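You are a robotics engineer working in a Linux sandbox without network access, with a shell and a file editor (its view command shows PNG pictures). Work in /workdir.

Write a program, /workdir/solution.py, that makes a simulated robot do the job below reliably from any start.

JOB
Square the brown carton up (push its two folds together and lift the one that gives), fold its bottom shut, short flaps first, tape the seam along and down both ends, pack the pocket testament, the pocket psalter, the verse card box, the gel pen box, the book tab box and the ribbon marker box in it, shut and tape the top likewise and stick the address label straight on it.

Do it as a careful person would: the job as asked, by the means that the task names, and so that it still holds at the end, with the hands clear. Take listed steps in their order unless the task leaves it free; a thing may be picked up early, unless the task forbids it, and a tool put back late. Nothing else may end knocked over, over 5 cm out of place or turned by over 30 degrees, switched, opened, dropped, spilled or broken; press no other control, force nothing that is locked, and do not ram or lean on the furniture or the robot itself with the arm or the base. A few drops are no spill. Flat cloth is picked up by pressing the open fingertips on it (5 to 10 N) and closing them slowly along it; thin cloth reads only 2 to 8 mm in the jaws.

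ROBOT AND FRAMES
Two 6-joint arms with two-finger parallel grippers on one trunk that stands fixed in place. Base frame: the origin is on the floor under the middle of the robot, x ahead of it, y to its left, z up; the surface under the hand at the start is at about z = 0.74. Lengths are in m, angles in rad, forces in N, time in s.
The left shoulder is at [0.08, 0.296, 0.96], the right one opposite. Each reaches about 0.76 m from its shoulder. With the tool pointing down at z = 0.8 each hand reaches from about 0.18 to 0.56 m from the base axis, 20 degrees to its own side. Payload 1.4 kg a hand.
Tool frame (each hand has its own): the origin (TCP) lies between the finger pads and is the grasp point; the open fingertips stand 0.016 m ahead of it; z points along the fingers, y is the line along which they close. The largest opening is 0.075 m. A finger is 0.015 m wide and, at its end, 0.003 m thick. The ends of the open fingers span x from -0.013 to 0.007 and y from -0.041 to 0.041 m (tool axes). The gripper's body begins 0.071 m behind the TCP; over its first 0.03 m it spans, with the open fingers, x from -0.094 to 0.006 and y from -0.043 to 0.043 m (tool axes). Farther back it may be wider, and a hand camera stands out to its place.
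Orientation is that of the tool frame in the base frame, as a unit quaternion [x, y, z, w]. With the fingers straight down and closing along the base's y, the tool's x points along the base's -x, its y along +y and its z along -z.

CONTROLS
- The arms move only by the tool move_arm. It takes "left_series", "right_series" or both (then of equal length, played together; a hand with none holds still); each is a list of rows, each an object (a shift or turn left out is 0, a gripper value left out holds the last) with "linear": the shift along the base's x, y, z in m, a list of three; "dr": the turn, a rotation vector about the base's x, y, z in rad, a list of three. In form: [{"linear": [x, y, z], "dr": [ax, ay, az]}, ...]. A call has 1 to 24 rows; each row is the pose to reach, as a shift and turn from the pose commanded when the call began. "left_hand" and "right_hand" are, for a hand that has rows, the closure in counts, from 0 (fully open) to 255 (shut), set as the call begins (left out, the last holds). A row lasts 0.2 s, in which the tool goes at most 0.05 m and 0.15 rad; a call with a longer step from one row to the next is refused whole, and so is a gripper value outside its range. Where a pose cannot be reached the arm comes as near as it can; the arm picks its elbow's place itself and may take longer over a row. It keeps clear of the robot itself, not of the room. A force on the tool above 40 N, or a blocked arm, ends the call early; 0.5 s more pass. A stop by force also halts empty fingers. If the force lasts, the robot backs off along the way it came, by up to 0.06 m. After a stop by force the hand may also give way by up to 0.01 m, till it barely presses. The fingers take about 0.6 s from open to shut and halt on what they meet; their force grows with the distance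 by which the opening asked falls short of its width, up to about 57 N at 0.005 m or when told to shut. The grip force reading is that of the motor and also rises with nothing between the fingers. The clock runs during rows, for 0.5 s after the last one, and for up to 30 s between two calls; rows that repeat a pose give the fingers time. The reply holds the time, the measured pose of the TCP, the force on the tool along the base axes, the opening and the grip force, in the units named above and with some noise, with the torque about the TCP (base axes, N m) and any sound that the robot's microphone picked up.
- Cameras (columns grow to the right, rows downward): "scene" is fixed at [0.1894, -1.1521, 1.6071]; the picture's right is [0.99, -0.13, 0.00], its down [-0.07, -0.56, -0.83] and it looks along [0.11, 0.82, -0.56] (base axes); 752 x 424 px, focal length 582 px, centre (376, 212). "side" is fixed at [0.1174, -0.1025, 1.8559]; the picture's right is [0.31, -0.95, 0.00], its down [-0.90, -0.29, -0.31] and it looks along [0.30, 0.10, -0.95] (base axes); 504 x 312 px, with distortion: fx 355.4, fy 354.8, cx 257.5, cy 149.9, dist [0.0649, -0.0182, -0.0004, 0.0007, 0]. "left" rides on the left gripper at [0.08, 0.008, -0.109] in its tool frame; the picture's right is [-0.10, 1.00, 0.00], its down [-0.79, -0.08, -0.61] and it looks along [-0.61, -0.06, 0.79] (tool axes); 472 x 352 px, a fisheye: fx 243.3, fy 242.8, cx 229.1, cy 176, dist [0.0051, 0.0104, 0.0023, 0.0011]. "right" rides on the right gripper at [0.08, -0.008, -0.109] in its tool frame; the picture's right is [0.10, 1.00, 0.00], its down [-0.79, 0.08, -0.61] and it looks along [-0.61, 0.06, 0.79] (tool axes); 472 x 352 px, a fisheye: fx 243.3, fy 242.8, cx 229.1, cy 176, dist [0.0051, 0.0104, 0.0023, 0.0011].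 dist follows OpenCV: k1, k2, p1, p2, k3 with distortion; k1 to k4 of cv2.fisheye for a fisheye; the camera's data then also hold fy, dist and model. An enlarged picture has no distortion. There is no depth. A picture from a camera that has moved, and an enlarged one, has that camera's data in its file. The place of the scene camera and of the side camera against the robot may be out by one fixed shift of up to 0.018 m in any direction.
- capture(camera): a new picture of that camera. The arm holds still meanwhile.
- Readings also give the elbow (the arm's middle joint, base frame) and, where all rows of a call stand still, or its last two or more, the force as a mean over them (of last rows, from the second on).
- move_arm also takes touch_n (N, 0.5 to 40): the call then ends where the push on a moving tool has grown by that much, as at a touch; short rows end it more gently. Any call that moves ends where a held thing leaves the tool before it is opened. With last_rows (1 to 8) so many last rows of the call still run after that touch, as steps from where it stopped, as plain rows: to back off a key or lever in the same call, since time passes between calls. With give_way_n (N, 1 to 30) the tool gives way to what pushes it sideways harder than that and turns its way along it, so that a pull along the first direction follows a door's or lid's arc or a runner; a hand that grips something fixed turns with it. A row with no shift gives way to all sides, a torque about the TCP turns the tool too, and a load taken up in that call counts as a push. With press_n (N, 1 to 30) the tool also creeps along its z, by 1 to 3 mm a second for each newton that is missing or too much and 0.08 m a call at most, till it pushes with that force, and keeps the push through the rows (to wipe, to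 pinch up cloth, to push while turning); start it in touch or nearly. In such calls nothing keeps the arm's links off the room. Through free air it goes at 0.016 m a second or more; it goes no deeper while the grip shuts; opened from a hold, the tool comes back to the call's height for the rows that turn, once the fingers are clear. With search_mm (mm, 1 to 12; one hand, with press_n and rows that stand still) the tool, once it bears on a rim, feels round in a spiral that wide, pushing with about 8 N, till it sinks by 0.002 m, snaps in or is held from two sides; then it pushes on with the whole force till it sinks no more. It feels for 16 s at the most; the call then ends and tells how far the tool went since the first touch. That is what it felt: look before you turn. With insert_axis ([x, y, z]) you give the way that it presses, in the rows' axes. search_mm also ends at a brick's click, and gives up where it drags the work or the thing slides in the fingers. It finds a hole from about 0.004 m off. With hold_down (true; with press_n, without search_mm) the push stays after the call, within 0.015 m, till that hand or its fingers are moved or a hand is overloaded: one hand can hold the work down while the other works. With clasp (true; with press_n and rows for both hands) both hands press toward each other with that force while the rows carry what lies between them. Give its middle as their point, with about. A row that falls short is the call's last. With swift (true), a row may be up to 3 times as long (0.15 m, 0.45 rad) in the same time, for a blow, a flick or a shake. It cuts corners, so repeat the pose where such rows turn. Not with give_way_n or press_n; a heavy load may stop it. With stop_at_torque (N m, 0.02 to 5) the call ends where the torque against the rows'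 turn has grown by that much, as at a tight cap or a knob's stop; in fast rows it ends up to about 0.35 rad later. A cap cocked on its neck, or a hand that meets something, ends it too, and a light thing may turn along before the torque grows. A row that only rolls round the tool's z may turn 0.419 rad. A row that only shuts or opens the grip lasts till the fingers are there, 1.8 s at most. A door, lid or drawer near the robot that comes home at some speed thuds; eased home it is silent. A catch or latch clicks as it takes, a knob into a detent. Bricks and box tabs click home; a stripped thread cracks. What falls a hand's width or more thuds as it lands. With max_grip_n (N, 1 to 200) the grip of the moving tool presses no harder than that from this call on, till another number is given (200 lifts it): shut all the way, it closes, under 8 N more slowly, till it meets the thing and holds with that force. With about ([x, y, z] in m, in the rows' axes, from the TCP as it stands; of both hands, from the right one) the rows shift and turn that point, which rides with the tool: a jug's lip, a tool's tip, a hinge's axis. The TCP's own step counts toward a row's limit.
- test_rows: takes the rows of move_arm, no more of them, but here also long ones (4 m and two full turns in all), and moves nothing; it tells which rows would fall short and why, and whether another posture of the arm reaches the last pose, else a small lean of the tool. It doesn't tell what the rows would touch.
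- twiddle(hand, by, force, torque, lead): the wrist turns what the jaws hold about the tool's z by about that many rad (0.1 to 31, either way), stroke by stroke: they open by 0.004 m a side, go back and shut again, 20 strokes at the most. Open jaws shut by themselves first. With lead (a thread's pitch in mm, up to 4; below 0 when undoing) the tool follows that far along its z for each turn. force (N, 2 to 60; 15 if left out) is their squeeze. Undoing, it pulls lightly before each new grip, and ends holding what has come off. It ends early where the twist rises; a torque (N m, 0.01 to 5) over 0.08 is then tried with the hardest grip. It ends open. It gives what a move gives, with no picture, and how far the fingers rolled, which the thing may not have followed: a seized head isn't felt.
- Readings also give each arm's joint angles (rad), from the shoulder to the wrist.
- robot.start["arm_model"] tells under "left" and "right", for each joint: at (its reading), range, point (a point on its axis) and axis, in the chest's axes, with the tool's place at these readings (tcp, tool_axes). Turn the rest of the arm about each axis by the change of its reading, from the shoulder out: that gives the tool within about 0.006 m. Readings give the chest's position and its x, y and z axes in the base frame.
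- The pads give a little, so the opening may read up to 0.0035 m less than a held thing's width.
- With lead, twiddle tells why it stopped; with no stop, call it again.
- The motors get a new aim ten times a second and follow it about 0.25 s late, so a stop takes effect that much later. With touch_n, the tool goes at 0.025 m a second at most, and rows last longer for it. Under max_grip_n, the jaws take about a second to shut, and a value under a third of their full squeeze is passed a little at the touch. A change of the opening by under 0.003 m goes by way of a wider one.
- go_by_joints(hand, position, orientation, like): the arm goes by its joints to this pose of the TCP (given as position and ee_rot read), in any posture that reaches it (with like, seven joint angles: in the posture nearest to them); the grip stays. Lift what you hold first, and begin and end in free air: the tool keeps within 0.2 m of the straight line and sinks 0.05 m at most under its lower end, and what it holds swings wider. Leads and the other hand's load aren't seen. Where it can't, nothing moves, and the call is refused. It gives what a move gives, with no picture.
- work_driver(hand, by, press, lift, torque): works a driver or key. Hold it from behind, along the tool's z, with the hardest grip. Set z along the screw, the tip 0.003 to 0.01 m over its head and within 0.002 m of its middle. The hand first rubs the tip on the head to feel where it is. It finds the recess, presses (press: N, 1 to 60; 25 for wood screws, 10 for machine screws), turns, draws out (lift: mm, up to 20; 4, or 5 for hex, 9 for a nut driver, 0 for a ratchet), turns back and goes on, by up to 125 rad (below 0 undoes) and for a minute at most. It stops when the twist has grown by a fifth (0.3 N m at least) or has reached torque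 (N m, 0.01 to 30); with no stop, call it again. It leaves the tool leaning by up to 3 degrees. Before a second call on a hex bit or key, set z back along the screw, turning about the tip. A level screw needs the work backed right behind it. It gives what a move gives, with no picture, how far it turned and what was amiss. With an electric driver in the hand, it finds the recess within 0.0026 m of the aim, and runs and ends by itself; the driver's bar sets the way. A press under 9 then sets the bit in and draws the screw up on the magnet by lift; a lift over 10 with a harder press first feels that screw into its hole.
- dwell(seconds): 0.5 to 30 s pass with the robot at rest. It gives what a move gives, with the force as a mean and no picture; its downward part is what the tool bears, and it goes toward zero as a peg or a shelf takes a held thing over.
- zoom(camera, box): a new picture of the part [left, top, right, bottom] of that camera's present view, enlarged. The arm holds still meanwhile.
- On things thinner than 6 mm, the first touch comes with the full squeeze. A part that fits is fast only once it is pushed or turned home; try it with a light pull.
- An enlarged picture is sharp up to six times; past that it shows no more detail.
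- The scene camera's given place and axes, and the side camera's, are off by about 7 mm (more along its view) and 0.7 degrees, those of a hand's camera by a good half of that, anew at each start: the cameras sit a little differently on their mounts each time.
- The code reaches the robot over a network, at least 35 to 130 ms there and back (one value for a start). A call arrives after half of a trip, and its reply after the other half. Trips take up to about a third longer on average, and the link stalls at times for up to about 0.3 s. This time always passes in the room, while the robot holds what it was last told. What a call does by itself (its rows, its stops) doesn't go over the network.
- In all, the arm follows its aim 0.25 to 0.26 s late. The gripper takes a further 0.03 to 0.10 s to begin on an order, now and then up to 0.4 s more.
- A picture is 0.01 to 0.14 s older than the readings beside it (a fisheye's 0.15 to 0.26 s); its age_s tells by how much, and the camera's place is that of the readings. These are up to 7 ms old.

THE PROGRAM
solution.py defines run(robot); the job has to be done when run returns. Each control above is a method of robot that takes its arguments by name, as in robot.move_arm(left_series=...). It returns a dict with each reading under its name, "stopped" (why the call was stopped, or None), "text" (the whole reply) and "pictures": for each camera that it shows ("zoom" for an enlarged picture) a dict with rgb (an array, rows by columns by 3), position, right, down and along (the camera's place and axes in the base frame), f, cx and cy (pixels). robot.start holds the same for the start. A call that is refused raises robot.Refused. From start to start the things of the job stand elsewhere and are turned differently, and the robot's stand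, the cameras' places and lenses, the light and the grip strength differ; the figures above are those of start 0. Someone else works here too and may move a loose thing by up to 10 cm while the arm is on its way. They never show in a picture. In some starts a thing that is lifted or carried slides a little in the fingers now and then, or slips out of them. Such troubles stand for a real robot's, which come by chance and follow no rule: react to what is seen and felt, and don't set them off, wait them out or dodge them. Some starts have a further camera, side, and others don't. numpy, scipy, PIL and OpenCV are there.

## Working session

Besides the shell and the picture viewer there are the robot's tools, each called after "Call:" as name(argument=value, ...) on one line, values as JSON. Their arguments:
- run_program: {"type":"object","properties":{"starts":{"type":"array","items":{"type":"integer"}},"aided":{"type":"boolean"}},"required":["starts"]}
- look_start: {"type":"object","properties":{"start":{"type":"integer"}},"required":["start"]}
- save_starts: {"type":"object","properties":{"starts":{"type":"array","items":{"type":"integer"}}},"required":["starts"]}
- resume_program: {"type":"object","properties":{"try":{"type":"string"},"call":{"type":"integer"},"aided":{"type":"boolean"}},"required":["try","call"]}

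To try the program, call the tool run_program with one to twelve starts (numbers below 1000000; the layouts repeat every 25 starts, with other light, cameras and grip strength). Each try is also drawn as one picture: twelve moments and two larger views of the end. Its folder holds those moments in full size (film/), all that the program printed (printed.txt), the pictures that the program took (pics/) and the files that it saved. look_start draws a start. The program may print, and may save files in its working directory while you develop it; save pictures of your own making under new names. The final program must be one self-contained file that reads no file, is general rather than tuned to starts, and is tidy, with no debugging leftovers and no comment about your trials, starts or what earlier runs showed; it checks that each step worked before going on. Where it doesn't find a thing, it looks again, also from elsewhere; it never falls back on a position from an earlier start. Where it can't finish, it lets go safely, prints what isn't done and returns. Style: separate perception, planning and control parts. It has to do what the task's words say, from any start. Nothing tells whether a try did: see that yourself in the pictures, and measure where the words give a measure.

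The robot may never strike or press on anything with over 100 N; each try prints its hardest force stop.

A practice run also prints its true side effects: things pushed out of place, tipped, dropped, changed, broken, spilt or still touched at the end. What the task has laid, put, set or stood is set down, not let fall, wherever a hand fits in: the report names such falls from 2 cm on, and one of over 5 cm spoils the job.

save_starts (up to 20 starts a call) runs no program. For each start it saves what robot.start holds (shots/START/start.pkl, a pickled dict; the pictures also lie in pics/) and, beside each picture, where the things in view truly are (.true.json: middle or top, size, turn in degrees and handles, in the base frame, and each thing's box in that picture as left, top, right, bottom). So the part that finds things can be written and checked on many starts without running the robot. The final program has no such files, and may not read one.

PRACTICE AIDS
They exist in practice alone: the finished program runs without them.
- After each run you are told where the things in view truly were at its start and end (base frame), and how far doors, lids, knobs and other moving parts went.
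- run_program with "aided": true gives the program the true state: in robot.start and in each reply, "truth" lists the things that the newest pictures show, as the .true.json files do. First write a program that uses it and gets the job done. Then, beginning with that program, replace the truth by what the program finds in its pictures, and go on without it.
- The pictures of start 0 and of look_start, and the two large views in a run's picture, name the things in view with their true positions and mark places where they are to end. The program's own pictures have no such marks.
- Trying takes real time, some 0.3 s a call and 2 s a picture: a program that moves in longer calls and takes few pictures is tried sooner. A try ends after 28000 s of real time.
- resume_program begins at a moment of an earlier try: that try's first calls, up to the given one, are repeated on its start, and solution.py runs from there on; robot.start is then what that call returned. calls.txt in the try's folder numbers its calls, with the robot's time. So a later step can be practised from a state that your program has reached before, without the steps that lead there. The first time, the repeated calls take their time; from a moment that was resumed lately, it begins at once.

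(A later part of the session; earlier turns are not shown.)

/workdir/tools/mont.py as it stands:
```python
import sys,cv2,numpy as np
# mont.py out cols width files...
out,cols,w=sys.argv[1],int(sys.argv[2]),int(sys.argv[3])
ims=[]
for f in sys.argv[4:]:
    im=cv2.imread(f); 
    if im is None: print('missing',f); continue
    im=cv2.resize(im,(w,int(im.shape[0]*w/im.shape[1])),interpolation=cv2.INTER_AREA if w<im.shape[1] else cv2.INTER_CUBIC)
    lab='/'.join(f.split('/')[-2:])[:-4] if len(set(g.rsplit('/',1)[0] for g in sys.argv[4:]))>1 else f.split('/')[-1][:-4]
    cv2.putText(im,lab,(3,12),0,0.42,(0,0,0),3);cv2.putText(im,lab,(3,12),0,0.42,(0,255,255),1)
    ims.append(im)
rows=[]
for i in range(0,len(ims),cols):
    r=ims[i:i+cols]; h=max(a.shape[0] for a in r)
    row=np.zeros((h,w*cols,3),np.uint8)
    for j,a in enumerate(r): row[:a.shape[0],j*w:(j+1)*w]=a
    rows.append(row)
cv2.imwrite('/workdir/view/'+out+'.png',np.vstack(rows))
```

View /workdir/view/a.png

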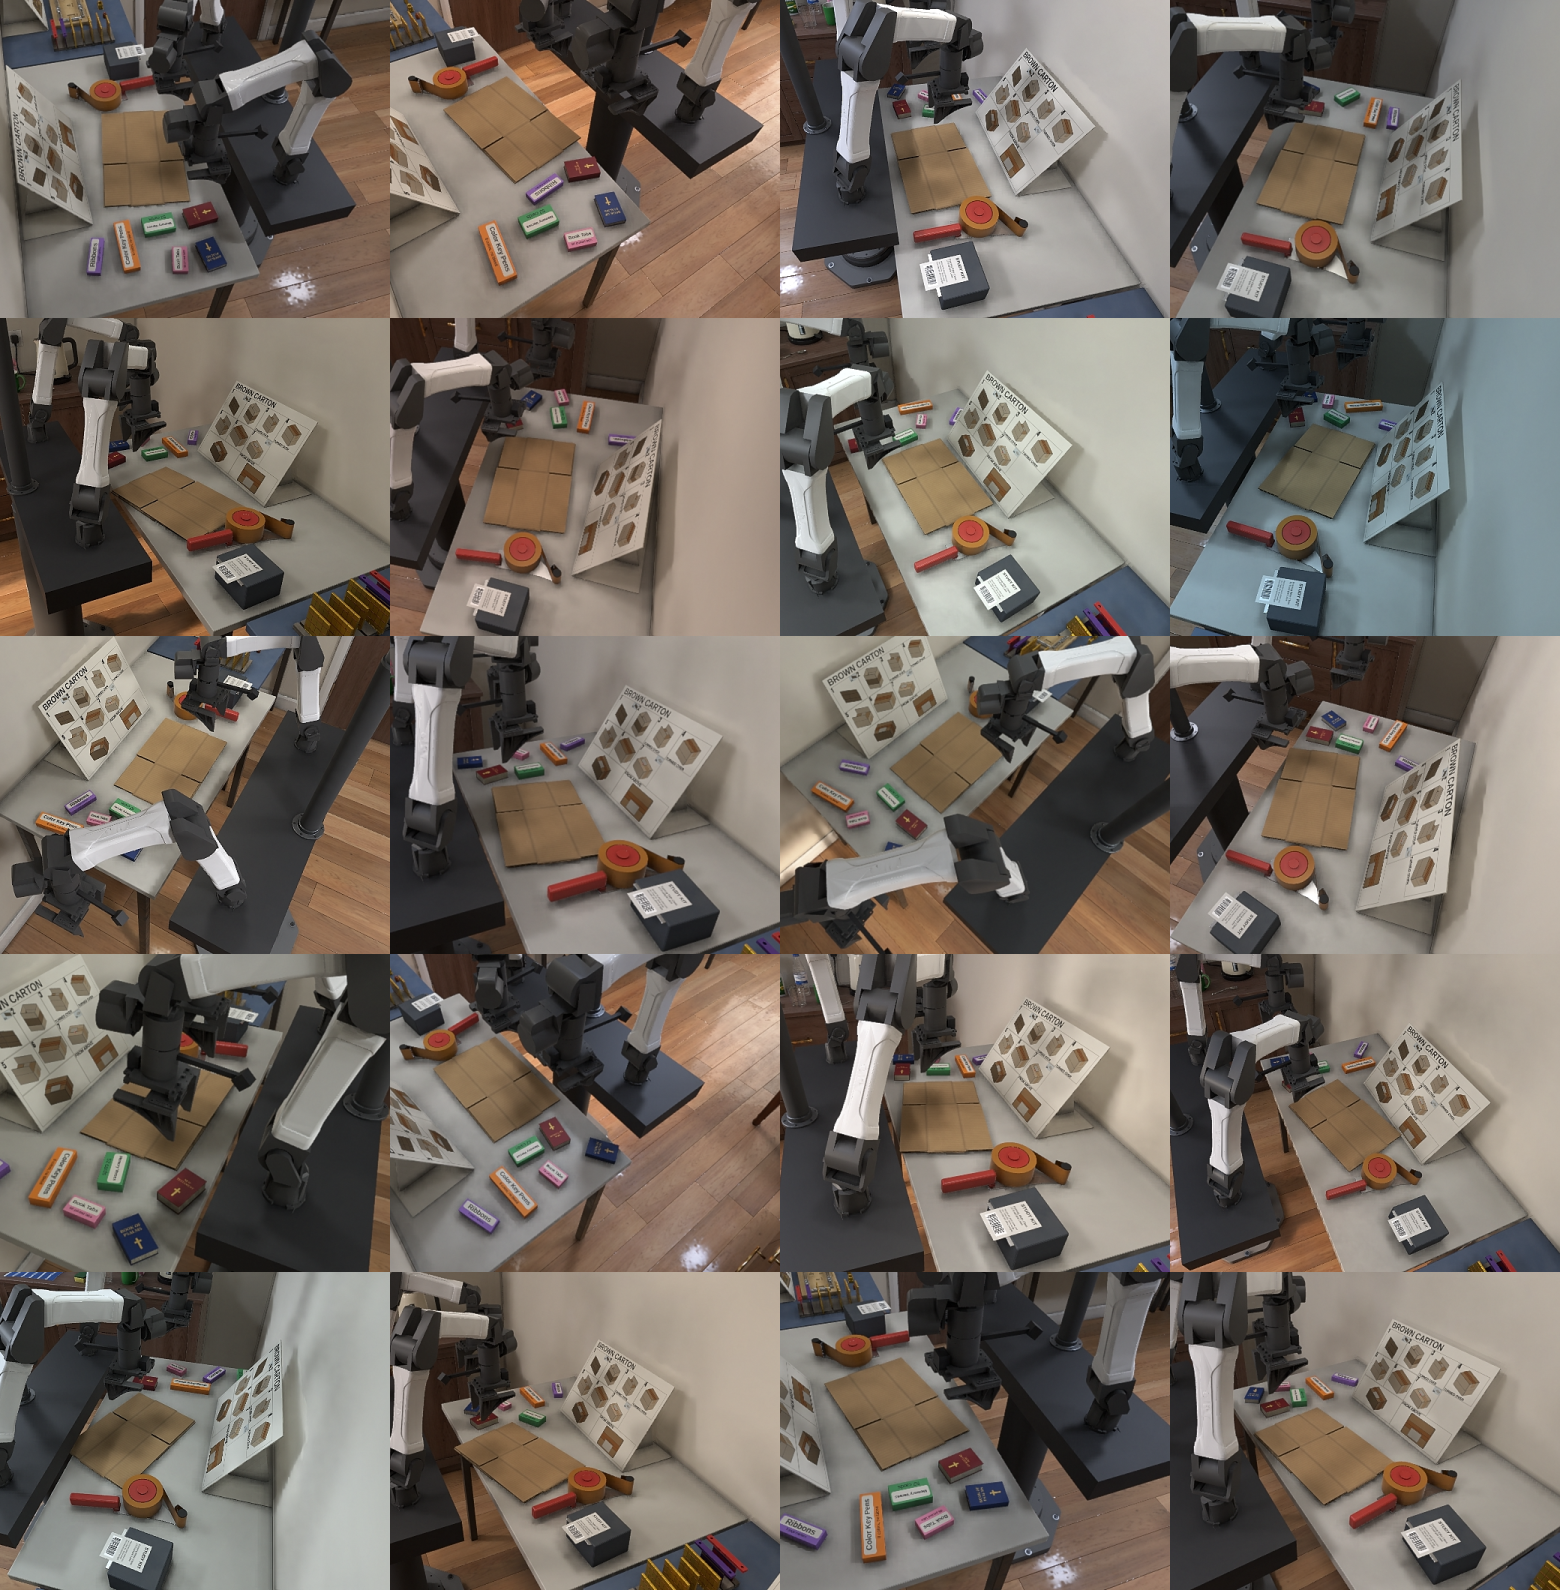

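```bash
cd /workdir
python3 - <<'E'
import pickle,json,numpy as np
from scipy.spatial.transform import Rotation as Ro
from scipy.optimize import least_squares
np.set_printoptions(precision=1,suppress=True,linewidth=200)
def proj(p,R,t,X):
    c=(X-t)@R
    if p.get('model')=='fisheye':
        r=np.hypot(c[:,0],c[:,1]);th=np.arctan2(r,c[:,2]);k=p['dist']
        d=th*(1+k[0]*th**2+k[1]*th**4+k[2]*th**6+k[3]*th**8)
        return np.c_[p['cx']+p['f']*d*c[:,0]/r,p['cy']+p['fy']*d*c[:,1]/r]
    return np.c_[p['cx']+p['f']*c[:,0]/c[:,2],p['cy']+p['f']*c[:,1]/c[:,2]]
def corners(t):
    s=np.array([[a,b,c] for a in(-.5,.5) for b in(-.5,.5) for c in(-.5,.5)])*t['size']
    return Ro.from_euler('z',t['yaw'],degrees=True).apply(s)+t['centre']
for cam in ['left','scene']:
  for s in range(12):
    p=pickle.load(open(f'shots/{s}/start.pkl','rb'))['pictures'][cam]
    T=[t for t in json.load(open(f'shots/{s}/pics/000_{cam}.true.json'))['things'] if 'size' in t and 'box' in t and 'gun' not in t['name'] and 'carton' not in t['name']]
    R=np.c_[p['right'],p['down'],p['along']];h,w=p['rgb'].shape[:2]
    def res(x):
        o=[]
        for t in T:
            u=proj(p,Ro.from_rotvec(x[:3]).as_matrix()@R,p['position']+x[3:],corners(t))
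            b=np.r_[u.min(0),u.max(0)]; B=np.array(t['box'])
            ok=(B>0)&(B<[w-1,h-1,w-1,h-1]); o+=list((b-B)[ok])
        return np.r_[o,x[3:]/0.03]
    r=least_squares(res,np.zeros(6),loss='soft_l1')
    print(cam,s,len(T),np.degrees(r.x[:3]),r.x[3:]*1000,round(np.abs(res(np.zeros(6))).mean(),1),round(np.abs(r.fun).mean(),2))
E
```

```text
left 0 6 [-5.5  1.6  1.5] [ 2.7 20.  -5.5] 7.0 1.54
left 1 7 [ 1.5  1.1 -4.7] [ 1.6  8.9 -5.9] 5.8 1.96
left 2 6 [ 0.2  3.8 -5.1] [ 5.7 11.1  5. ] 7.8 1.57
left 3 7 [-2.1 -5.7 -1.2] [-20.3   2.1 -17.5] 8.3 1.84
left 4 7 [ 3.4 -3.9 -2.6] [-10.5   3.5 -16.5] 7.8 1.73
left 5 6 [-0.7 -0.1 -1.7] [-6.7 11.   0.1] 2.5 1.07
left 6 6 [-0.  -0.7 -2. ] [-10.7   3.6   1.1] 2.8 1.42
left 7 7 [ 1.4  0.3 -2.5] [-0.   2.3 -6.1] 5.7 2.75
left 8 7 [ 2.3 -8.2 -2.9] [-29.8  -9.3 -18.6] 6.8 2.38
left 9 6 [ 2.8 -0.3  3.6] [-18.8 -18.2  19.8] 5.6 2.91
left 10 6 [-2.6 -7.  -3.3] [-34.4   6.3 -20.4] 8.5 2.59
left 11 6 [-5.8  0.8  2.1] [9.3 1.4 0.4] 11.3 3.23
scene 0 7 [-0.6 -0.6 -0.1] [  1.4 -10.4  -0.6] 5.9 0.41
scene 1 7 [ 0.3  0.6 -0. ] [ 5.2 -2.5  4.3] 1.9 0.27
scene 2 7 [ 0.3 -0.3 -0. ] [ -7.7   8.1 -11.5] 5.7 0.26
scene 3 7 [-0.1  0.3 -0.4] [ 14.    4.1 -10.9] 4.9 2.23
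scene 4 6 [ 0.2  0.1 -0.1] [ 8.5 -5.   4.2] 2.4 0.91
scene 5 7 [-0.2  0.   0. ] [ -9.9 -13.    1.3] 3.0 1.3
scene 6 7 [-0.3  1.   0. ] [13.6  3.5  4.6] 2.3 1.12
scene 7 6 [ 0.4  0.3 -0. ] [ 5.4  1.  -6.2] 1.9 1.16
scene 8 7 [-0.6 -0.   0.2] [ 1.3 -6.8 -5.3] 5.3 1.31
scene 9 6 [ 0.2 -0.5 -0.4] [ -6.1  -0.3 -14.7] 3.2 2.48
scene 10 7 [-0.3 -0.  -0. ] [  6.5  -4.6 -11.5] 5.1 0.55
scene 11 7 [-0.3  0.1  0.3] [  1.3   2.3 -18.9] 3.8 2.38
```

```bash
cd /workdir; python3 - <<'E'
import pickle,numpy as np
from scipy.spatial.transform import Rotation as Ro
np.set_printoptions(precision=4,suppress=True,linewidth=200)
for s in [0,1,2,3,9]:
  S=pickle.load(open(f'shots/{s}/start.pkl','rb'))
  for h in ['left','right']:
    m=S['arm_model'][h]
    P=np.array(m['point']+[m['tcp']]);A=np.array(m['axis']);R=np.array(m['tool_axes']).T
    q0=np.array([0,0,0,np.pi/2,0,np.pi/2,0])
    for j in [0,1,3,4,5,6]:
        r=Ro.from_rotvec(A[j]/np.linalg.norm(A[j])*(q0[j]-m['at'][j])).as_matrix()
        P[j+1:]=(P[j+1:]-P[j])@r.T+P[j];A[j+1:]=A[j+1:]@r.T;R=r@R
    if s==0: print(h);print(P);print(A);print(R)
    else: print(P[-1],np.array(m['tcp'])+[0,0,.96]-S[h+'_position'])
E
```

```text
left
[[ 0.06    0.3    -0.0409]
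 [ 0.08    0.3     0.    ]
 [ 0.08    0.3     0.    ]
 [ 0.08    0.2999  0.264 ]
 [ 0.325   0.2999  0.324 ]
 [ 0.3989  0.3     0.3635]
 [ 0.4343  0.3     0.324 ]
 [ 0.5652  0.3     0.28  ]]
[[ 0.      0.     -1.    ]
 [-0.      1.      0.    ]
 [ 0.      0.      0.    ]
 [-0.      1.      0.    ]
 [-0.      1.      0.    ]
 [ 0.0001  0.      1.    ]
 [-1.     -0.      0.    ]]
[[-0.     -0.      1.    ]
 [-0.      1.      0.    ]
 [-1.     -0.0001 -0.    ]]
right
[[ 0.06   -0.3    -0.0409]
 [ 0.08   -0.3     0.    ]
 [ 0.08   -0.3     0.    ]
 [ 0.08   -0.3     0.264 ]
 [ 0.325  -0.2999  0.324 ]
 [ 0.399  -0.3     0.3635]
 [ 0.4343 -0.3     0.324 ]
 [ 0.5653 -0.3     0.28  ]]
[[ 0.      0.      1.    ]
 [ 0.0001  1.      0.    ]
 [ 0.      0.      0.    ]
 [ 0.0001  1.      0.    ]
 [ 0.0001  1.      0.    ]
 [ 0.     -0.     -1.    ]
 [ 1.     -0.0001 -0.    ]]
[[-0.      0.0001  1.    ]
 [-0.0001  1.     -0.0001]
 [-1.     -0.0001 -0.    ]]
[0.5652 0.3    0.28  ] [ 0.0001 -0.0002  0.0001]
[ 0.5654 -0.2999  0.28  ] [ 0.0001 -0.0001 -0.    ]
[0.5653 0.3    0.28  ] [ 0.      0.     -0.0001]
[ 0.5654 -0.3     0.28  ] [ 0.0001 -0.0001  0.0001]
[0.5653 0.3    0.28  ] [ 0.  0. -0.]
[ 0.5654 -0.3001  0.28  ] [ 0.0001  0.0001 -0.    ]
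[0.5654 0.3    0.28  ] [ 0.  0. -0.]
[ 0.5652 -0.3001  0.28  ] [0.0001 0.     0.0001]
```

```bash
cd /workdir; mkdir -p dev; cat > dev/kin.py <<'E'
import numpy as np
from scipy.spatial.transform import Rotation
SIDE={'left':1.0,'right':-1.0}
LO=np.array([-2.583,-1.536,0.035-np.pi/2,-1.536,-1.536,-2.059]);HI=np.array([3.019,2.059,3.054-np.pi/2,1.536,1.536,2.059])
def rx(a): c,s=np.cos(a),np.sin(a); return np.array([[1,0,0],[0,c,-s],[0,s,c]])
def ry(a): c,s=np.cos(a),np.sin(a); return np.array([[c,0,s],[0,1,0],[-s,0,c]])
def rz(a): c,s=np.cos(a),np.sin(a); return np.array([[c,-s,0],[s,c,0],[0,0,1]])
def rot(v): return Rotation.from_rotvec(v).as_matrix()
def rotvec(R): return Rotation.from_matrix(R).as_rotvec()
def unit(v): v=np.asarray(v,float); return v/np.linalg.norm(v)
def pose(p=(0,0,0),R=None):
    T=np.eye(4);T[:3,3]=p
    if R is not None:T[:3,:3]=R
    return T
def inv(T): return pose(-T[:3,:3].T@T[:3,3],T[:3,:3].T)
def app(T,X): return np.asarray(X,float)@T[:3,:3].T+T[:3,3]
def frame(z,x):
    z=unit(z);x=np.asarray(x,float);x=unit(x-z*(x@z));return np.c_[x,np.cross(z,x),z]
TOOL=np.array([[0,0,1.],[0,1,0],[-1,0,0]])
TIP=np.array([0.1663,0,-0.044])
def canon(hand,j):
    s=-SIDE[hand]
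    return np.array([s*j[0],j[1],j[3]-np.pi/2,j[4],s*(j[5]-np.pi/2),s*j[6]])
def chain(hand,q):
    T=[pose([0.06,0.3*SIDE[hand],0.96],rz(q[0]))]
    for p,R in [((0.02,0,0),ry(q[1])),((0,0,0.264),ry(q[2])),((0.245,0,0.06),ry(q[3])),((0.074,0,0),rz(-q[4])),((0,0,0),rx(q[5])),(TIP,TOOL)]:
        T.append(T[-1]@pose(p,R))
    return T
def fk(hand,q): return chain(hand,q)[-1]
def wrap(a): return (a+np.pi)%(2*np.pi)-np.pi
def ik(hand,T):
    """joint angles and the smallest margin to a limit (rad; negative when out of reach)"""
    R=T[:3,:3]@TOOL.T
    w=T[:3,3]-R@TIP-[0.06,0.3*SIDE[hand],0.96]
    q1=np.arctan2(w[1],w[0]);M=rz(-q1)@R;a=M[:,0]
    q5=-np.arcsin(np.clip(a[1],-1,1));ph=np.arctan2(-a[2],a[0])
    N=rz(q5)@ry(-ph)@M;q6=np.arctan2(N[2,1],N[1,1])
    r=np.hypot(w[0],w[1])-0.02-0.074*np.cos(ph);z=w[2]+0.074*np.sin(ph)
    l1,l2=0.264,np.hypot(0.245,0.06);d=np.hypot(r,z)
    e=np.arccos(np.clip((d*d-l1*l1-l2*l2)/(2*l1*l2),-1,1))
    q2=np.arctan2(r,z)-np.arctan2(l2*np.sin(e),l1+l2*np.cos(e))
    q3=e-np.arctan2(0.245,0.06)
    q=np.array([q1,q2,q3,wrap(ph-q2-q3),q5,q6])
    return q,min((q-LO).min(),(HI-q).min(),(l1+l2-d)*10)
DOWN=frame([0,0,-1],[-1,0,0])
E
cat > dev/ctl.py <<'E'
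import numpy as np,cv2,pickle
from kin import *
np.set_printoptions(precision=4,suppress=True,linewidth=200)
HANDS=('left','right')
def interp(A,B,s): return pose(A[:3,3]+(B[:3,3]-A[:3,3])*s,rot(rotvec(B[:3,:3]@A[:3,:3].T)*s)@A[:3,:3])
def project(p,X):
    c=(np.atleast_2d(X)-p['position'])@np.c_[p['right'],p['down'],p['along']]
    if p.get('model')=='fisheye':
        r=np.hypot(c[:,0],c[:,1]);th=np.arctan2(r,c[:,2]);k=p['dist']
        d=th*(1+k[0]*th**2+k[1]*th**4+k[2]*th**6+k[3]*th**8)
        return np.c_[p['cx']+p['f']*d*c[:,0]/r,p['cy']+p['fy']*d*c[:,1]/r]
    return np.c_[p['cx']+p['f']*c[:,0]/c[:,2],p['cy']+p['f']*c[:,1]/c[:,2]]
class Bot:
    def __init__(s,robot):
        s.robot=robot;s.r=robot.start;s.n=0
        s.cams=dict(robot.start['pictures'])
        if 'left_position' not in s.r: s.r=robot.dwell(seconds=0.5);s.n+=1
        s.cmd={h:s.T(h) for h in HANDS};s.truth={t['name']:t for t in robot.start.get('truth',[])};s.k=0
    def T(s,h): return pose(s.r[h+'_position'],Rotation.from_quat(s.r[h+'_ee_rot']).as_matrix())
    def q(s,h): return canon(h,s.r[h+'_joint angles'])
    def F(s,h): return np.array(s.r[h+'_ft_force'])
    def move(s,left=None,right=None,v=0.04,w=0.13,lg=None,rg=None,hold=0,say=True,**kw):
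        P={h:([p] if isinstance(p,np.ndarray) else list(p)) for h,p in (('left',left),('right',right)) if p is not None}
        for h,g in (('left',lg),('right',rg)):
            if g is not None:
                kw[h+'_hand']=int(g)
                if h not in P:P[h]=[s.cmd[h]]*max([1]+[len(p) for p in P.values()])
        rows={h:[] for h in P};cur={h:s.cmd[h] for h in P}
        for i in range(len(next(iter(P.values())))):
            n=max(int(np.ceil(max(np.linalg.norm(P[h][i][:3,3]-cur[h][:3,3])/v,np.linalg.norm(rotvec(P[h][i][:3,:3]@cur[h][:3,:3].T))/w,1e-6))) for h in P)
            for h in P:
                rows[h]+=[interp(cur[h],P[h][i],(k+1)/n) for k in range(n)];cur[h]=P[h][i]
        for h in P:
            rows[h]+=[cur[h]]*hold
            m=[ik(h,T) for T in rows[h]];k=int(np.argmin([a[1] for a in m]))
            if m[k][1]<0.02: print('  !! margin',h,k,len(m),m[k])
        N=len(next(iter(rows.values())))
        for a in range(0,N,24):
            arg={h+'_series':[{'linear':(T[:3,3]-s.cmd[h][:3,3]).tolist(),'dr':rotvec(T[:3,:3]@s.cmd[h][:3,:3].T).tolist()} for T in rows[h][a:a+24]] for h in P}
            s.r=s.robot.move_arm(**arg,**kw);s.n+=1
            for h in P:s.cmd[h]=rows[h][a:a+24][-1]
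            if s.r['stopped']:break
        if say:
            for h in P: print(f"#{s.n} t={s.r['time']} {h[0]} p={s.T(h)[:3,3]} e={np.round((s.T(h)[:3,3]-s.cmd[h][:3,3])*1000,1)} er={np.round(np.degrees(rotvec(s.T(h)[:3,:3]@s.cmd[h][:3,:3].T)),1)} F={s.F(h)} w={s.r[h+'_gripper_width']}")
        extra=[l for l in s.r['text'].split('\n') if not l.startswith(('left_','right_','time','chest','left joints','right joints'))]
        if extra: print('   TEXT',extra)
        if s.r['stopped']:
            print('   STOP',s.r['stopped'])
            for h in P:s.cmd[h]=s.T(h)
        return s.r['stopped']
    def keep(s,r,key,name):
        s.n+=1;s.seen={t['name']:t for t in r.get('truth',[])};s.truth.update(s.seen)
        p=r['pictures'][key]
        if name:
            s.k+=1;cv2.imwrite(f'v{s.k:02d}_{name}.png',p['rgb'][:,:,::-1])
        return p
    def cap(s,cam,name=None):
        p=s.keep(s.robot.capture(camera=cam),cam,name);s.cams[cam]=p;return p
    def zoom(s,cam,X,rad,name=None):
        if cam not in s.cams or cam in HANDS: s.cap(cam)
        p=s.cams[cam];u=project(p,X)[0];r=rad*p['f']/np.linalg.norm(X-p['position']);h,w=p['rgb'].shape[:2]
        box=[int(max(0,u[0]-r)),int(max(0,u[1]-r)),int(min(w,u[0]+r)),int(min(h,u[1]+r))]
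        return s.keep(s.robot.zoom(camera=cam,box=box),'zoom',name)
    def state(s):
        o=[]
        for n,t in sorted(s.seen.items()):
            if 'now' in t:o.append(''.join(a[0] for a in n.split()[2:])+f"={t['now']:.0f}")
            elif n in('brown carton','red tape gun'):o.append(f"{n.split()[-1]} {t['centre']} yaw {t['yaw']} tilt {t['tilt']}")
        print('   T:',' '.join(o))
E
cat > solution.py <<'E'
import sys; sys.path.insert(0,'/workdir/dev')
from ctl import *
def run(robot):
    b=Bot(robot)
    for h in HANDS: print(fk(h,b.q(h))[:3,3],b.T(h)[:3,3],ik(h,b.T(h)),b.q(h))
    c=b.truth['brown carton']
    C=pose([*c['centre'][:2],0.74],rz(np.radians(c['yaw']+90)))
    def P(x,y,z,R=DOWN): return C@pose([x,y,z],R)
    def tip(x,y,z,R=DOWN): return P(x,y,z,R)@pose([0,0,-0.016])
    b.move(left=tip(0,0.14,0.06),right=tip(-0.02,-0.29,0.08),lg=255,rg=255)
    b.move(left=tip(0,0.13,0.02),right=tip(-0.02,-0.28,0.02))
    b.zoom('scene',b.T('right')[:3,3],0.08,'r')
    b.move(left=tip(0,0.13,-0.02),touch_n=3)
    b.move(right=tip(-0.02,-0.28,-0.02),touch_n=3)
    b.zoom('scene',b.T('right')[:3,3],0.08,'r')
    b.zoom('scene',b.T('left')[:3,3],0.08,'l')
    b.cap('left','l');b.cap('right','r');b.state()
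E
```

```text
(no output)
```

Call:
run_program(starts=[4], aided=true)

```text
start 4: the program ran to its end; ended at 7 s after 9 calls; force stops 0; side effects: none; picture: runs/005_start4/film.png
truly, at the start (base frame, m): brown carton middle [0.387, 0.07, 0.742], turned -90.0 degrees; pocket testament middle [0.297, 0.255, 0.752], turned -87.0 degrees; brown carton inside top [0.342, 0.07, 0.818], turned -90.0 degrees; pocket psalter middle [0.25, 0.361, 0.749], turned -111.0 degrees; verse card box middle [0.409, 0.355, 0.752], turned -36.0 degrees; gel pen box middle [0.519, 0.295, 0.751], turned 179.0 degrees; book tab box middle [0.69, 0.284, 0.75], turned 89.0 degrees; ribbon marker box middle [0.592, 0.285, 0.75], turned -178.0 degrees; address label middle [0.335, -0.425, 0.815], turned -90.0 degrees; brown carton back bottom flap middle [0.298, -0.08, 0.751], turned to 0.0 degrees (shut 90.0, open 0.0); brown carton right bottom flap middle [0.302, -0.115, 0.744], turned to -0.0 degrees (shut 90.0, open 0.0); brown carton front bottom flap middle [0.298, 0.07, 0.742], turned to 0.0 degrees (shut 90.0, open 0.0); brown carton back wall middle [0.387, -0.08, 0.751], turned to 178.0 degrees (shut 90.0, open 0.0); brown carton left bottom flap middle [0.302, 0.105, 0.748], turned to 0.0 degrees (shut 90.0, open 0.0); brown carton right wall middle [0.387, -0.115, 0.744], turned to 2.0 degrees (shut 90.0, open 0.0); brown carton left wall middle [0.387, 0.105, 0.748], turned to 2.0 degrees (shut 90.0, open 0.0)
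truly, at the end (base frame, m): brown carton middle [0.387, 0.07, 0.742], turned -90.0 degrees; pocket testament middle [0.297, 0.255, 0.752], turned -87.0 degrees; brown carton inside top [0.342, 0.07, 0.818], turned -90.0 degrees; pocket psalter middle [0.25, 0.361, 0.749], turned -111.0 degrees; verse card box middle [0.409, 0.355, 0.752], turned -36.0 degrees; gel pen box middle [0.519, 0.295, 0.751], turned 179.0 degrees; book tab box middle [0.69, 0.284, 0.75], turned 89.0 degrees; ribbon marker box middle [0.592, 0.285, 0.75], turned -178.0 degrees; address label middle [0.335, -0.425, 0.815], turned -90.0 degrees; brown carton left wall middle [0.387, 0.105, 0.748], turned to 2.0 degrees (shut 90.0, open 0.0); red tape gun middle [0.426, -0.282, 0.769], turned 3.0 degrees; brown carton right wall middle [0.387, -0.115, 0.744], turned to 2.0 degrees (shut 90.0, open 0.0); brown carton right bottom flap middle [0.302, -0.115, 0.744], turned to -0.0 degrees (shut 90.0, open 0.0); brown carton left top flap middle [0.472, 0.105, 0.748], turned to 0.0 degrees (shut 90.0, open 0.0); brown carton left bottom flap middle [0.302, 0.105, 0.748], turned to 0.0 degrees (shut 90.0, open 0.0); brown carton back wall middle [0.387, -0.08, 0.751], turned to 178.0 degrees (shut 90.0, open 0.0)
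truly, parts that move: brown carton back bottom flap turns from 90 (shut) to 0 (open) degrees: 0 at the start, 0 to 0 on the way, 0 at the end; brown carton right bottom flap turns from 90 (shut) to 0 (open) degrees: -0 at the start, -0 to -0 on the way, -0 at the end; brown carton front bottom flap turns from 90 (shut) to 0 (open) degrees: 0 at the start, 0 to 0 on the way, 0 at the end; brown carton back wall turns from 90 (shut) to 0 (open) degrees: 178 at the start, 178 to 178 on the way, 178 at the end; brown carton left bottom flap turns from 90 (shut) to 0 (open) degrees: 0 at the start, 0 to 0 on the way, 0 at the end; brown carton right wall turns from 90 (shut) to 0 (open) degrees: 2 at the start, 2 to 2 on the way, 2 at the end; brown carton left wall turns from 90 (shut) to 0 (open) degrees: 2 at the start, 2 to 2 on the way, 2 at the end; brown carton left top flap turns from 90 (shut) to 0 (open) degrees: 0 at the start, 0 to 0 on the way, 0 at the end
[0.2873 0.2731 0.9554] [0.287  0.2732 0.9555] (array([-0.1044,  0.0071,  0.3451,  1.2194, -0.008 , -0.0984]), np.float64(0.31659623353834165)) [-0.105   0.007   0.3452  1.218  -0.0092 -0.101 ]
[ 0.2741 -0.0167  0.9557] [ 0.2744 -0.0168  0.9557] (array([ 0.8316,  0.4267, -0.1703,  1.306 ,  0.0004,  0.8276]), np.float64(0.23001101746923647)) [ 0.833   0.426  -0.1698  1.306   0.0022  0.829 ]
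#1 t=2.0 l p=[0.3869 0.2106 0.8151] e=[-0.1  0.6 -0.9] er=[0.1 0.  0. ] F=[-6.1  2.5  1.2] w=0.0003
#1 t=2.0 r p=[ 0.367  -0.2216  0.8352] e=[ 0.  -1.6 -0.8] er=[-0.3 -0.3 -0.1] F=[-5.3 -1.6  1.4] w=0.0
#2 t=3.0 l p=[0.3875 0.2002 0.7771] e=[0.5 0.2 1.1] er=[ 0.1 -0.1  0. ] F=[-4.2  2.1  1.8] w=0.0003
#2 t=3.0 r p=[ 0.3672 -0.2106  0.7754] e=[ 0.2 -0.6 -0.6] er=[-0.2 -0.6  0.2] F=[-0.5 -1.1  2.9] w=0.0
#4 t=5.0 l p=[0.387  0.2006 0.756 ] e=[ 0.   0.6 20. ] er=[ 0.2  0.  -0. ] F=[ 3.1 -0.9  1.3] w=0.0003
   TEXT ["stopped in row 2 (left hand): the force on the tool changed by as much as was asked; the commanded pose now lies on the row's line, as far along as the tool got"]
   STOP stopped in row 2 (left hand): the force on the tool changed by as much as was asked; the commanded pose now lies on the row's line, as far along as the tool got
#5 t=6.4 r p=[ 0.3662 -0.2115  0.766 ] e=[-0.8 -1.5 30. ] er=[-0.3 -0.3  0.2] F=[-0.1 -0.1 -2.1] w=0.0
   TEXT ["stopped in row 1 (right hand): the force on the tool changed by as much as was asked; the commanded pose now lies on the row's line, as far along as the tool got"]
   STOP stopped in row 1 (right hand): the force on the tool changed by as much as was asked; the commanded pose now lies on the row's line, as far along as the tool got
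   T: carton [0.387, 0.07, 0.742] yaw -90.0 tilt 0 bw=178 lbf=0 ltf=0 lw=2 rbf=-0 rw=2 gun [0.426, -0.282, 0.769] yaw 3.0 tilt 0
```

```bash
cd /workdir; cat > tools/v <<'E'
#!/bin/bash
# v cols width [glob] [run] : montage of the pictures saved by a run
d=${4:+$(ls -d /workdir/runs/${4}_*)}; d=${d:-$(ls -d /workdir/runs/* | sort -V | tail -1)}
python3 /workdir/tools/mont.py a $1 $2 $(eval ls $d/${3:-v*}.png)
E
chmod +x tools/v; tools/v 3 500
```

```text
(no output)
```

View /workdir/view/a.png

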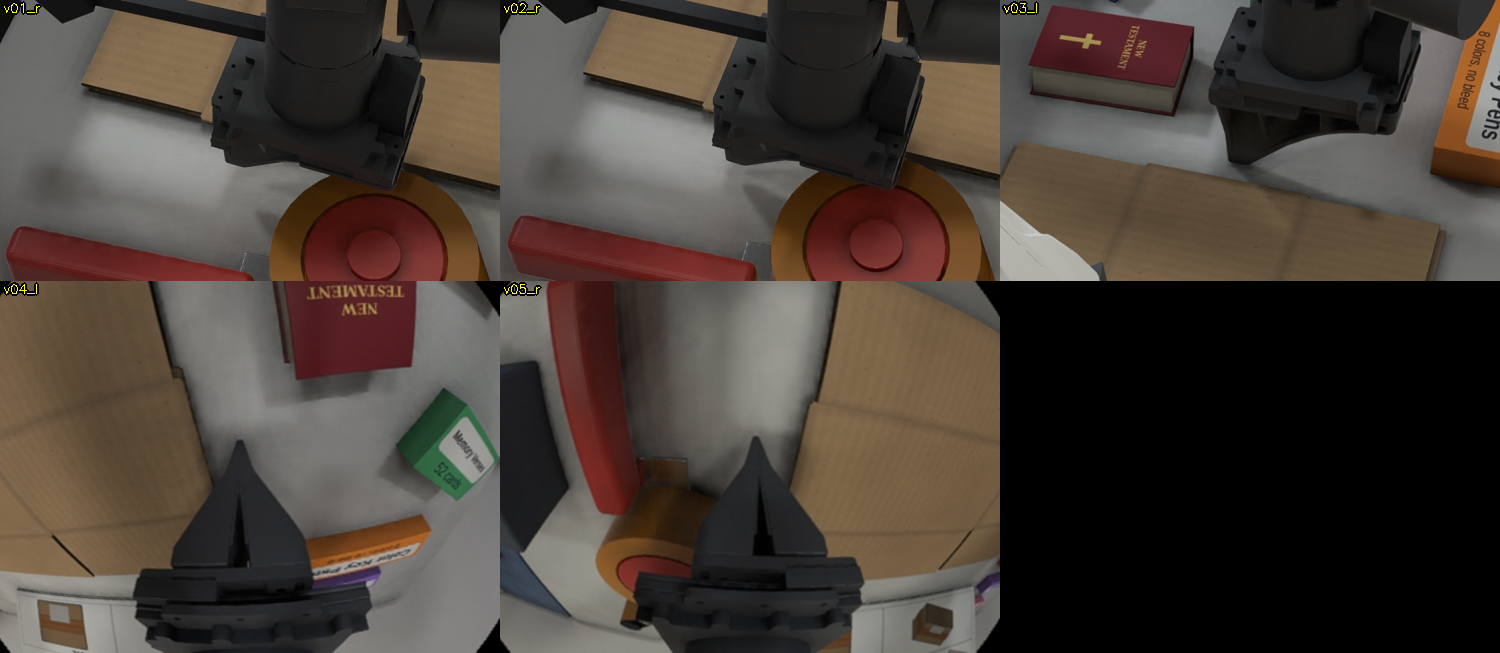

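```bash
cd /workdir; cat > solution.py <<'E'
import sys; sys.path.insert(0,'/workdir/dev')
from ctl import *
import time
def run(robot):
    b=Bot(robot);t0=time.time()
    c=b.truth['brown carton']
    C=pose([*c['centre'][:2],0.74],rz(np.radians(c['yaw']+90)))
    mid=app(C,[0,-0.075,0.01])
    park={h:pose([0.25,0.48*SIDE[h],1.0],rz(0.6*SIDE[h])@DOWN) for h in HANDS}
    b.move(left=park['left'],right=park['right'],say=False)
    D=[]
    b.cap('scene');D.append(dict(hand='scene',pic=b.zoom('scene',mid,0.22),truth=b.seen))
    rng=np.random.default_rng(1)
    for h in HANDS:
        Ts=[]
        while len(Ts)<30:
            q=rng.uniform(LO,HI);T=fk(h,q)
            if ik(h,T)[1]<0.15 or np.abs(ik(h,T)[0]-q).max()>1e-3 or abs(q[4])>1.0:continue
            cp=app(T,[0.08,0,-0.109]);al=T[:3,:3]@unit([-0.36,0,0.93])
            d=mid-cp
            if not(0.86<T[2,3]<1.15 and cp[2]>0.93 and 0.2<T[0,3]<0.52 and abs(T[1,3])<0.3 and cp[0]>0.12):continue
            if unit(d)@al<0.95:continue
            Ts.append((q,T))
        cur=b.q(h)
        while Ts:
            i=int(np.argmin([np.linalg.norm(q-cur) for q,T in Ts]));q,T=Ts.pop(i)
            n=int(np.abs(q-cur).max()/0.08)+1
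            b.move(**{h:[fk(h,cur+(q-cur)*(k+1)/n) for k in range(n)]},say=False,hold=2)
            cur=q
            p=b.cap(h)
            D.append(dict(hand=h,pic=p,q=b.q(h),T=b.T(h),cmd=T,truth=b.seen,F=b.F(h),M=b.r[h+'_ft_torque']))
        q=ik(h,park[h])[0];n=int(np.abs(q-cur).max()/0.08)+1
        b.move(**{h:[fk(h,cur+(q-cur)*(k+1)/n) for k in range(n)]},say=False)
    pickle.dump((D,b.truth),open('data.pkl','wb'));print(time.time()-t0)
E
```

```text
(no output)
```

Call:
run_program(starts=[4,10], aided=true)

```text
start 4: the program ran to its end; ended at 177 s after 127 calls; force stops 0; side effects: none; picture: runs/006_start4/film.png
truly, at the start (base frame, m): brown carton middle [0.387, 0.07, 0.742], turned -90.0 degrees; pocket testament middle [0.297, 0.255, 0.752], turned -87.0 degrees; brown carton inside top [0.342, 0.07, 0.818], turned -90.0 degrees; pocket psalter middle [0.25, 0.361, 0.749], turned -111.0 degrees; verse card box middle [0.409, 0.355, 0.752], turned -36.0 degrees; gel pen box middle [0.519, 0.295, 0.751], turned 179.0 degrees; book tab box middle [0.69, 0.284, 0.75], turned 89.0 degrees; ribbon marker box middle [0.592, 0.285, 0.75], turned -178.0 degrees; address label middle [0.335, -0.425, 0.815], turned -90.0 degrees; brown carton back bottom flap middle [0.298, -0.08, 0.751], turned to 0.0 degrees (shut 90.0, open 0.0); brown carton right bottom flap middle [0.302, -0.115, 0.744], turned to -0.0 degrees (shut 90.0, open 0.0); brown carton front bottom flap middle [0.298, 0.07, 0.742], turned to 0.0 degrees (shut 90.0, open 0.0); brown carton back wall middle [0.387, -0.08, 0.751], turned to 178.0 degrees (shut 90.0, open 0.0); brown carton left bottom flap middle [0.302, 0.105, 0.748], turned to 0.0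 degrees (shut 90.0, open 0.0); brown carton right wall middle [0.387, -0.115, 0.744], turned to 2.0 degrees (shut 90.0, open 0.0); brown carton left wall middle [0.387, 0.105, 0.748], turned to 2.0 degrees (shut 90.0, open 0.0)
truly, at the end (base frame, m): pocket testament middle [0.297, 0.255, 0.752], turned -87.0 degrees; brown carton inside top [0.342, 0.07, 0.818], turned -90.0 degrees; pocket psalter middle [0.25, 0.361, 0.749], turned -111.0 degrees; verse card box middle [0.409, 0.355, 0.752], turned -36.0 degrees; gel pen box middle [0.519, 0.295, 0.751], turned 179.0 degrees; book tab box middle [0.69, 0.284, 0.75], turned 89.0 degrees; ribbon marker box middle [0.592, 0.285, 0.75], turned -178.0 degrees; address label middle [0.335, -0.425, 0.815], turned -90.0 degrees; label feeder middle [0.368, -0.425, 0.777], turned -90.0 degrees; short wall panel middle [0.377, -0.633, 0.783], turned -90.0 degrees; long wall panel middle [0.412, -0.633, 0.783], turned -90.0 degrees; end wall panel middle [0.447, -0.633, 0.783], turned -90.0 degrees; short wall panel middle [0.482, -0.633, 0.783], turned -90.0 degrees; laver foot middle [0.367, -0.763, 0.753], turned -90.0 degrees; panel holder middle [0.482, -0.633, 0.747], turned -90.0 degrees; red tape gun middle [0.426, -0.282, 0.769], turned 3.0 degrees
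truly, parts that move: brown carton back bottom flap turns from 90 (shut) to 0 (open) degrees: 0 at the start, 0 to 0 on the way, 0 at the end; brown carton right bottom flap turns from 90 (shut) to 0 (open) degrees: -0 at the start, -0 to -0 on the way, -0 at the end; brown carton front bottom flap turns from 90 (shut) to 0 (open) degrees: 0 at the start, 0 to 0 on the way, 0 at the end; brown carton back wall turns from 90 (shut) to 0 (open) degrees: 178 at the start, 178 to 178 on the way, 178 at the end; brown carton left bottom flap turns from 90 (shut) to 0 (open) degrees: 0 at the start, 0 to 0 on the way, 0 at the end; brown carton right wall turns from 90 (shut) to 0 (open) degrees: 2 at the start, 2 to 2 on the way, 2 at the end; brown carton left wall turns from 90 (shut) to 0 (open) degrees: 2 at the start, 2 to 2 on the way, 2 at the end; brown carton left top flap turns from 90 (shut) to 0 (open) degrees: 0 at the start, 0 to 0 on the way, 0 at the end
   TEXT ["left hand out of reach, approached as far as the arm can: row 3 (row 3: the arm would meet the robot's body; short by 0.002 m and 0.052 rad)"]
   TEXT ['left hand out of reach, approached as far as the arm can: row 7 (row 7: joint 4 at its end (1 is at the shoulder); short by 0.011 m and 0.017 rad)']
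   TEXT ['left hand out of reach, approached as far as the arm can: row 9 (row 9: joint 6 at its end (1 is at the shoulder); short by 0.003 m and 0.017 rad)']
   TEXT ["right hand out of reach, approached as far as the arm can: row 14 (row 14: the arm would meet the robot's body; short by 0.007 m and 0.052 rad)"]
   TEXT ["right hand out of reach, approached as far as the arm can: row 11 (row 11: the arm would meet the robot's body; short by 0.004 m and 0.035 rad)"]
   TEXT ["right hand out of reach, approached as far as the arm can: row 1 (row 1: the arm would meet the robot's body; short by 0.004 m and 0.087 rad)"]
   TEXT ['right hand out of reach, approached as far as the arm can: row 18 (row 18: joint 4 at its end (1 is at the shoulder); short by 0.004 m and 0.087 rad)']
   TEXT ['right hand out of reach, approached as far as the arm can: row 1 (row 1: joint 4 at its end (1 is at the shoulder); short by 0.009 m and 0.035 rad)']
233.3309667110443

start 10: the program ran to its end; ended at 195 s after 129 calls; force stops 0; side effects: none; picture: runs/006_start10/film.png
truly, at the start (base frame, m): brown carton middle [0.387, -0.009, 0.742], turned -100.0 degrees; pocket testament middle [0.304, 0.186, 0.752], turned -78.0 degrees; brown carton inside top [0.343, -0.001, 0.818], turned -100.0 degrees; pocket psalter middle [0.255, 0.299, 0.749], turned 80.0 degrees; verse card box middle [0.423, 0.167, 0.752], turned -91.0 degrees; gel pen box middle [0.547, 0.259, 0.751], turned -179.0 degrees; book tab box middle [0.431, 0.303, 0.75], turned -149.0 degrees; ribbon marker box middle [0.648, 0.311, 0.75], turned -68.0 degrees; address label middle [0.446, -0.493, 0.815], turned -92.0 degrees; brown carton back bottom flap middle [0.274, -0.142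, 0.751], turned to 0.0 degrees (shut 90.0, open 0.0); brown carton front bottom flap middle [0.3, 0.006, 0.742], turned to 0.0 degrees (shut 90.0, open 0.0); brown carton left bottom flap middle [0.309, 0.04, 0.748], turned to 0.0 degrees (shut 90.0, open 0.0); brown carton right bottom flap middle [0.272, -0.177, 0.744], turned to -0.0 degrees (shut 90.0, open 0.0); brown carton back wall middle [0.362, -0.157, 0.751], turned to 178.0 degrees (shut 90.0, open 0.0); brown carton left wall middle [0.393, 0.026, 0.748], turned to 2.0 degrees (shut 90.0, open 0.0); brown carton right wall middle [0.356, -0.192, 0.744], turned to 2.0 degrees (shut 90.0, open 0.0)
truly, at the end (base frame, m): brown carton middle [0.387, -0.009, 0.742], turned -100.0 degrees; pocket testament middle [0.304, 0.186, 0.752], turned -78.0 degrees; brown carton inside top [0.343, -0.001, 0.818], turned -100.0 degrees; pocket psalter middle [0.255, 0.299, 0.749], turned 80.0 degrees; verse card box middle [0.423, 0.167, 0.752], turned -91.0 degrees; gel pen box middle [0.547, 0.259, 0.751], turned -179.0 degrees; book tab box middle [0.431, 0.303, 0.75], turned -149.0 degrees; ribbon marker box middle [0.648, 0.311, 0.75], turned -68.0 degrees; address label middle [0.446, -0.493, 0.815], turned -92.0 degrees; label feeder middle [0.479, -0.494, 0.777], turned -92.0 degrees; red tape gun middle [0.426, -0.351, 0.769], turned 0.0 degrees; short wall panel middle [0.377, -0.683, 0.783], turned -90.0 degrees; long wall panel middle [0.412, -0.683, 0.783], turned -90.0 degrees; end wall panel middle [0.447, -0.683, 0.783], turned -90.0 degrees; brown carton right wall middle [0.356, -0.192, 0.744], turned to 2.0 degrees (shut 90.0, open 0.0); brown carton right bottom flap middle [0.272, -0.177,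 0.744], turned to -0.0 degrees (shut 90.0, open 0.0)
truly, parts that move: brown carton back bottom flap turns from 90 (shut) to 0 (open) degrees: 0 at the start, 0 to 0 on the way, 0 at the end; brown carton front bottom flap turns from 90 (shut) to 0 (open) degrees: 0 at the start, 0 to 0 on the way, 0 at the end; brown carton left bottom flap turns from 90 (shut) to 0 (open) degrees: 0 at the start, 0 to 0 on the way, 0 at the end; brown carton right bottom flap turns from 90 (shut) to 0 (open) degrees: -0 at the start, -0 to -0 on the way, -0 at the end; brown carton back wall turns from 90 (shut) to 0 (open) degrees: 178 at the start, 178 to 178 on the way, 178 at the end; brown carton left wall turns from 90 (shut) to 0 (open) degrees: 2 at the start, 2 to 2 on the way, 2 at the end; brown carton right wall turns from 90 (shut) to 0 (open) degrees: 2 at the start, 2 to 2 on the way, 2 at the end; brown carton left top flap turns from 90 (shut) to 0 (open) degrees: 0 at the start, 0 to 0 on the way, 0 at the end
   TEXT ["left hand out of reach, approached as far as the arm can: row 4 (row 4: the arm would meet the robot's body; short by 0.005 m and 0.087 rad)"]
   TEXT ["left hand out of reach, approached as far as the arm can: row 1 (row 1: the arm would meet the robot's body; short by 0.005 m and 0.07 rad)"]
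   TEXT ["left hand out of reach, approached as far as the arm can: row 4 (row 4: the arm would meet the robot's body; short by 0.011 m and 0.157 rad)"]
   TEXT ["right hand out of reach, approached as far as the arm can: row 4 (row 4: the arm would meet the robot's body; short by 0.005 m and 0.122 rad)"]
   TEXT ["right hand out of reach, approached as far as the arm can: row 6 (row 6: the arm would meet the robot's body; short by 0.008 m and 0.035 rad)"]
   TEXT ["right hand out of reach, approached as far as the arm can: row 7 (row 7: the arm would meet the robot's body; short by 0.012 m and 0.035 rad)"]
   TEXT ['right hand out of reach, approached as far as the arm can: row 18 (row 18: joint 4 at its end (1 is at the shoulder); short by 0.003 m and 0.017 rad)']
   TEXT ['right hand out of reach, approached as far as the arm can: row 23 (row 23: joint 4 at its end (1 is at the shoulder); short by 0.019 m and 0.035 rad)']
271.19335556030273
```

```bash
cd /workdir; ls runs; ls runs/*_start10
```

```text
003_start0
004_start0
005_start4
006_start10
006_start4
calls.txt
data.pkl
film
film.png
pics
printed.txt
solution.py
```

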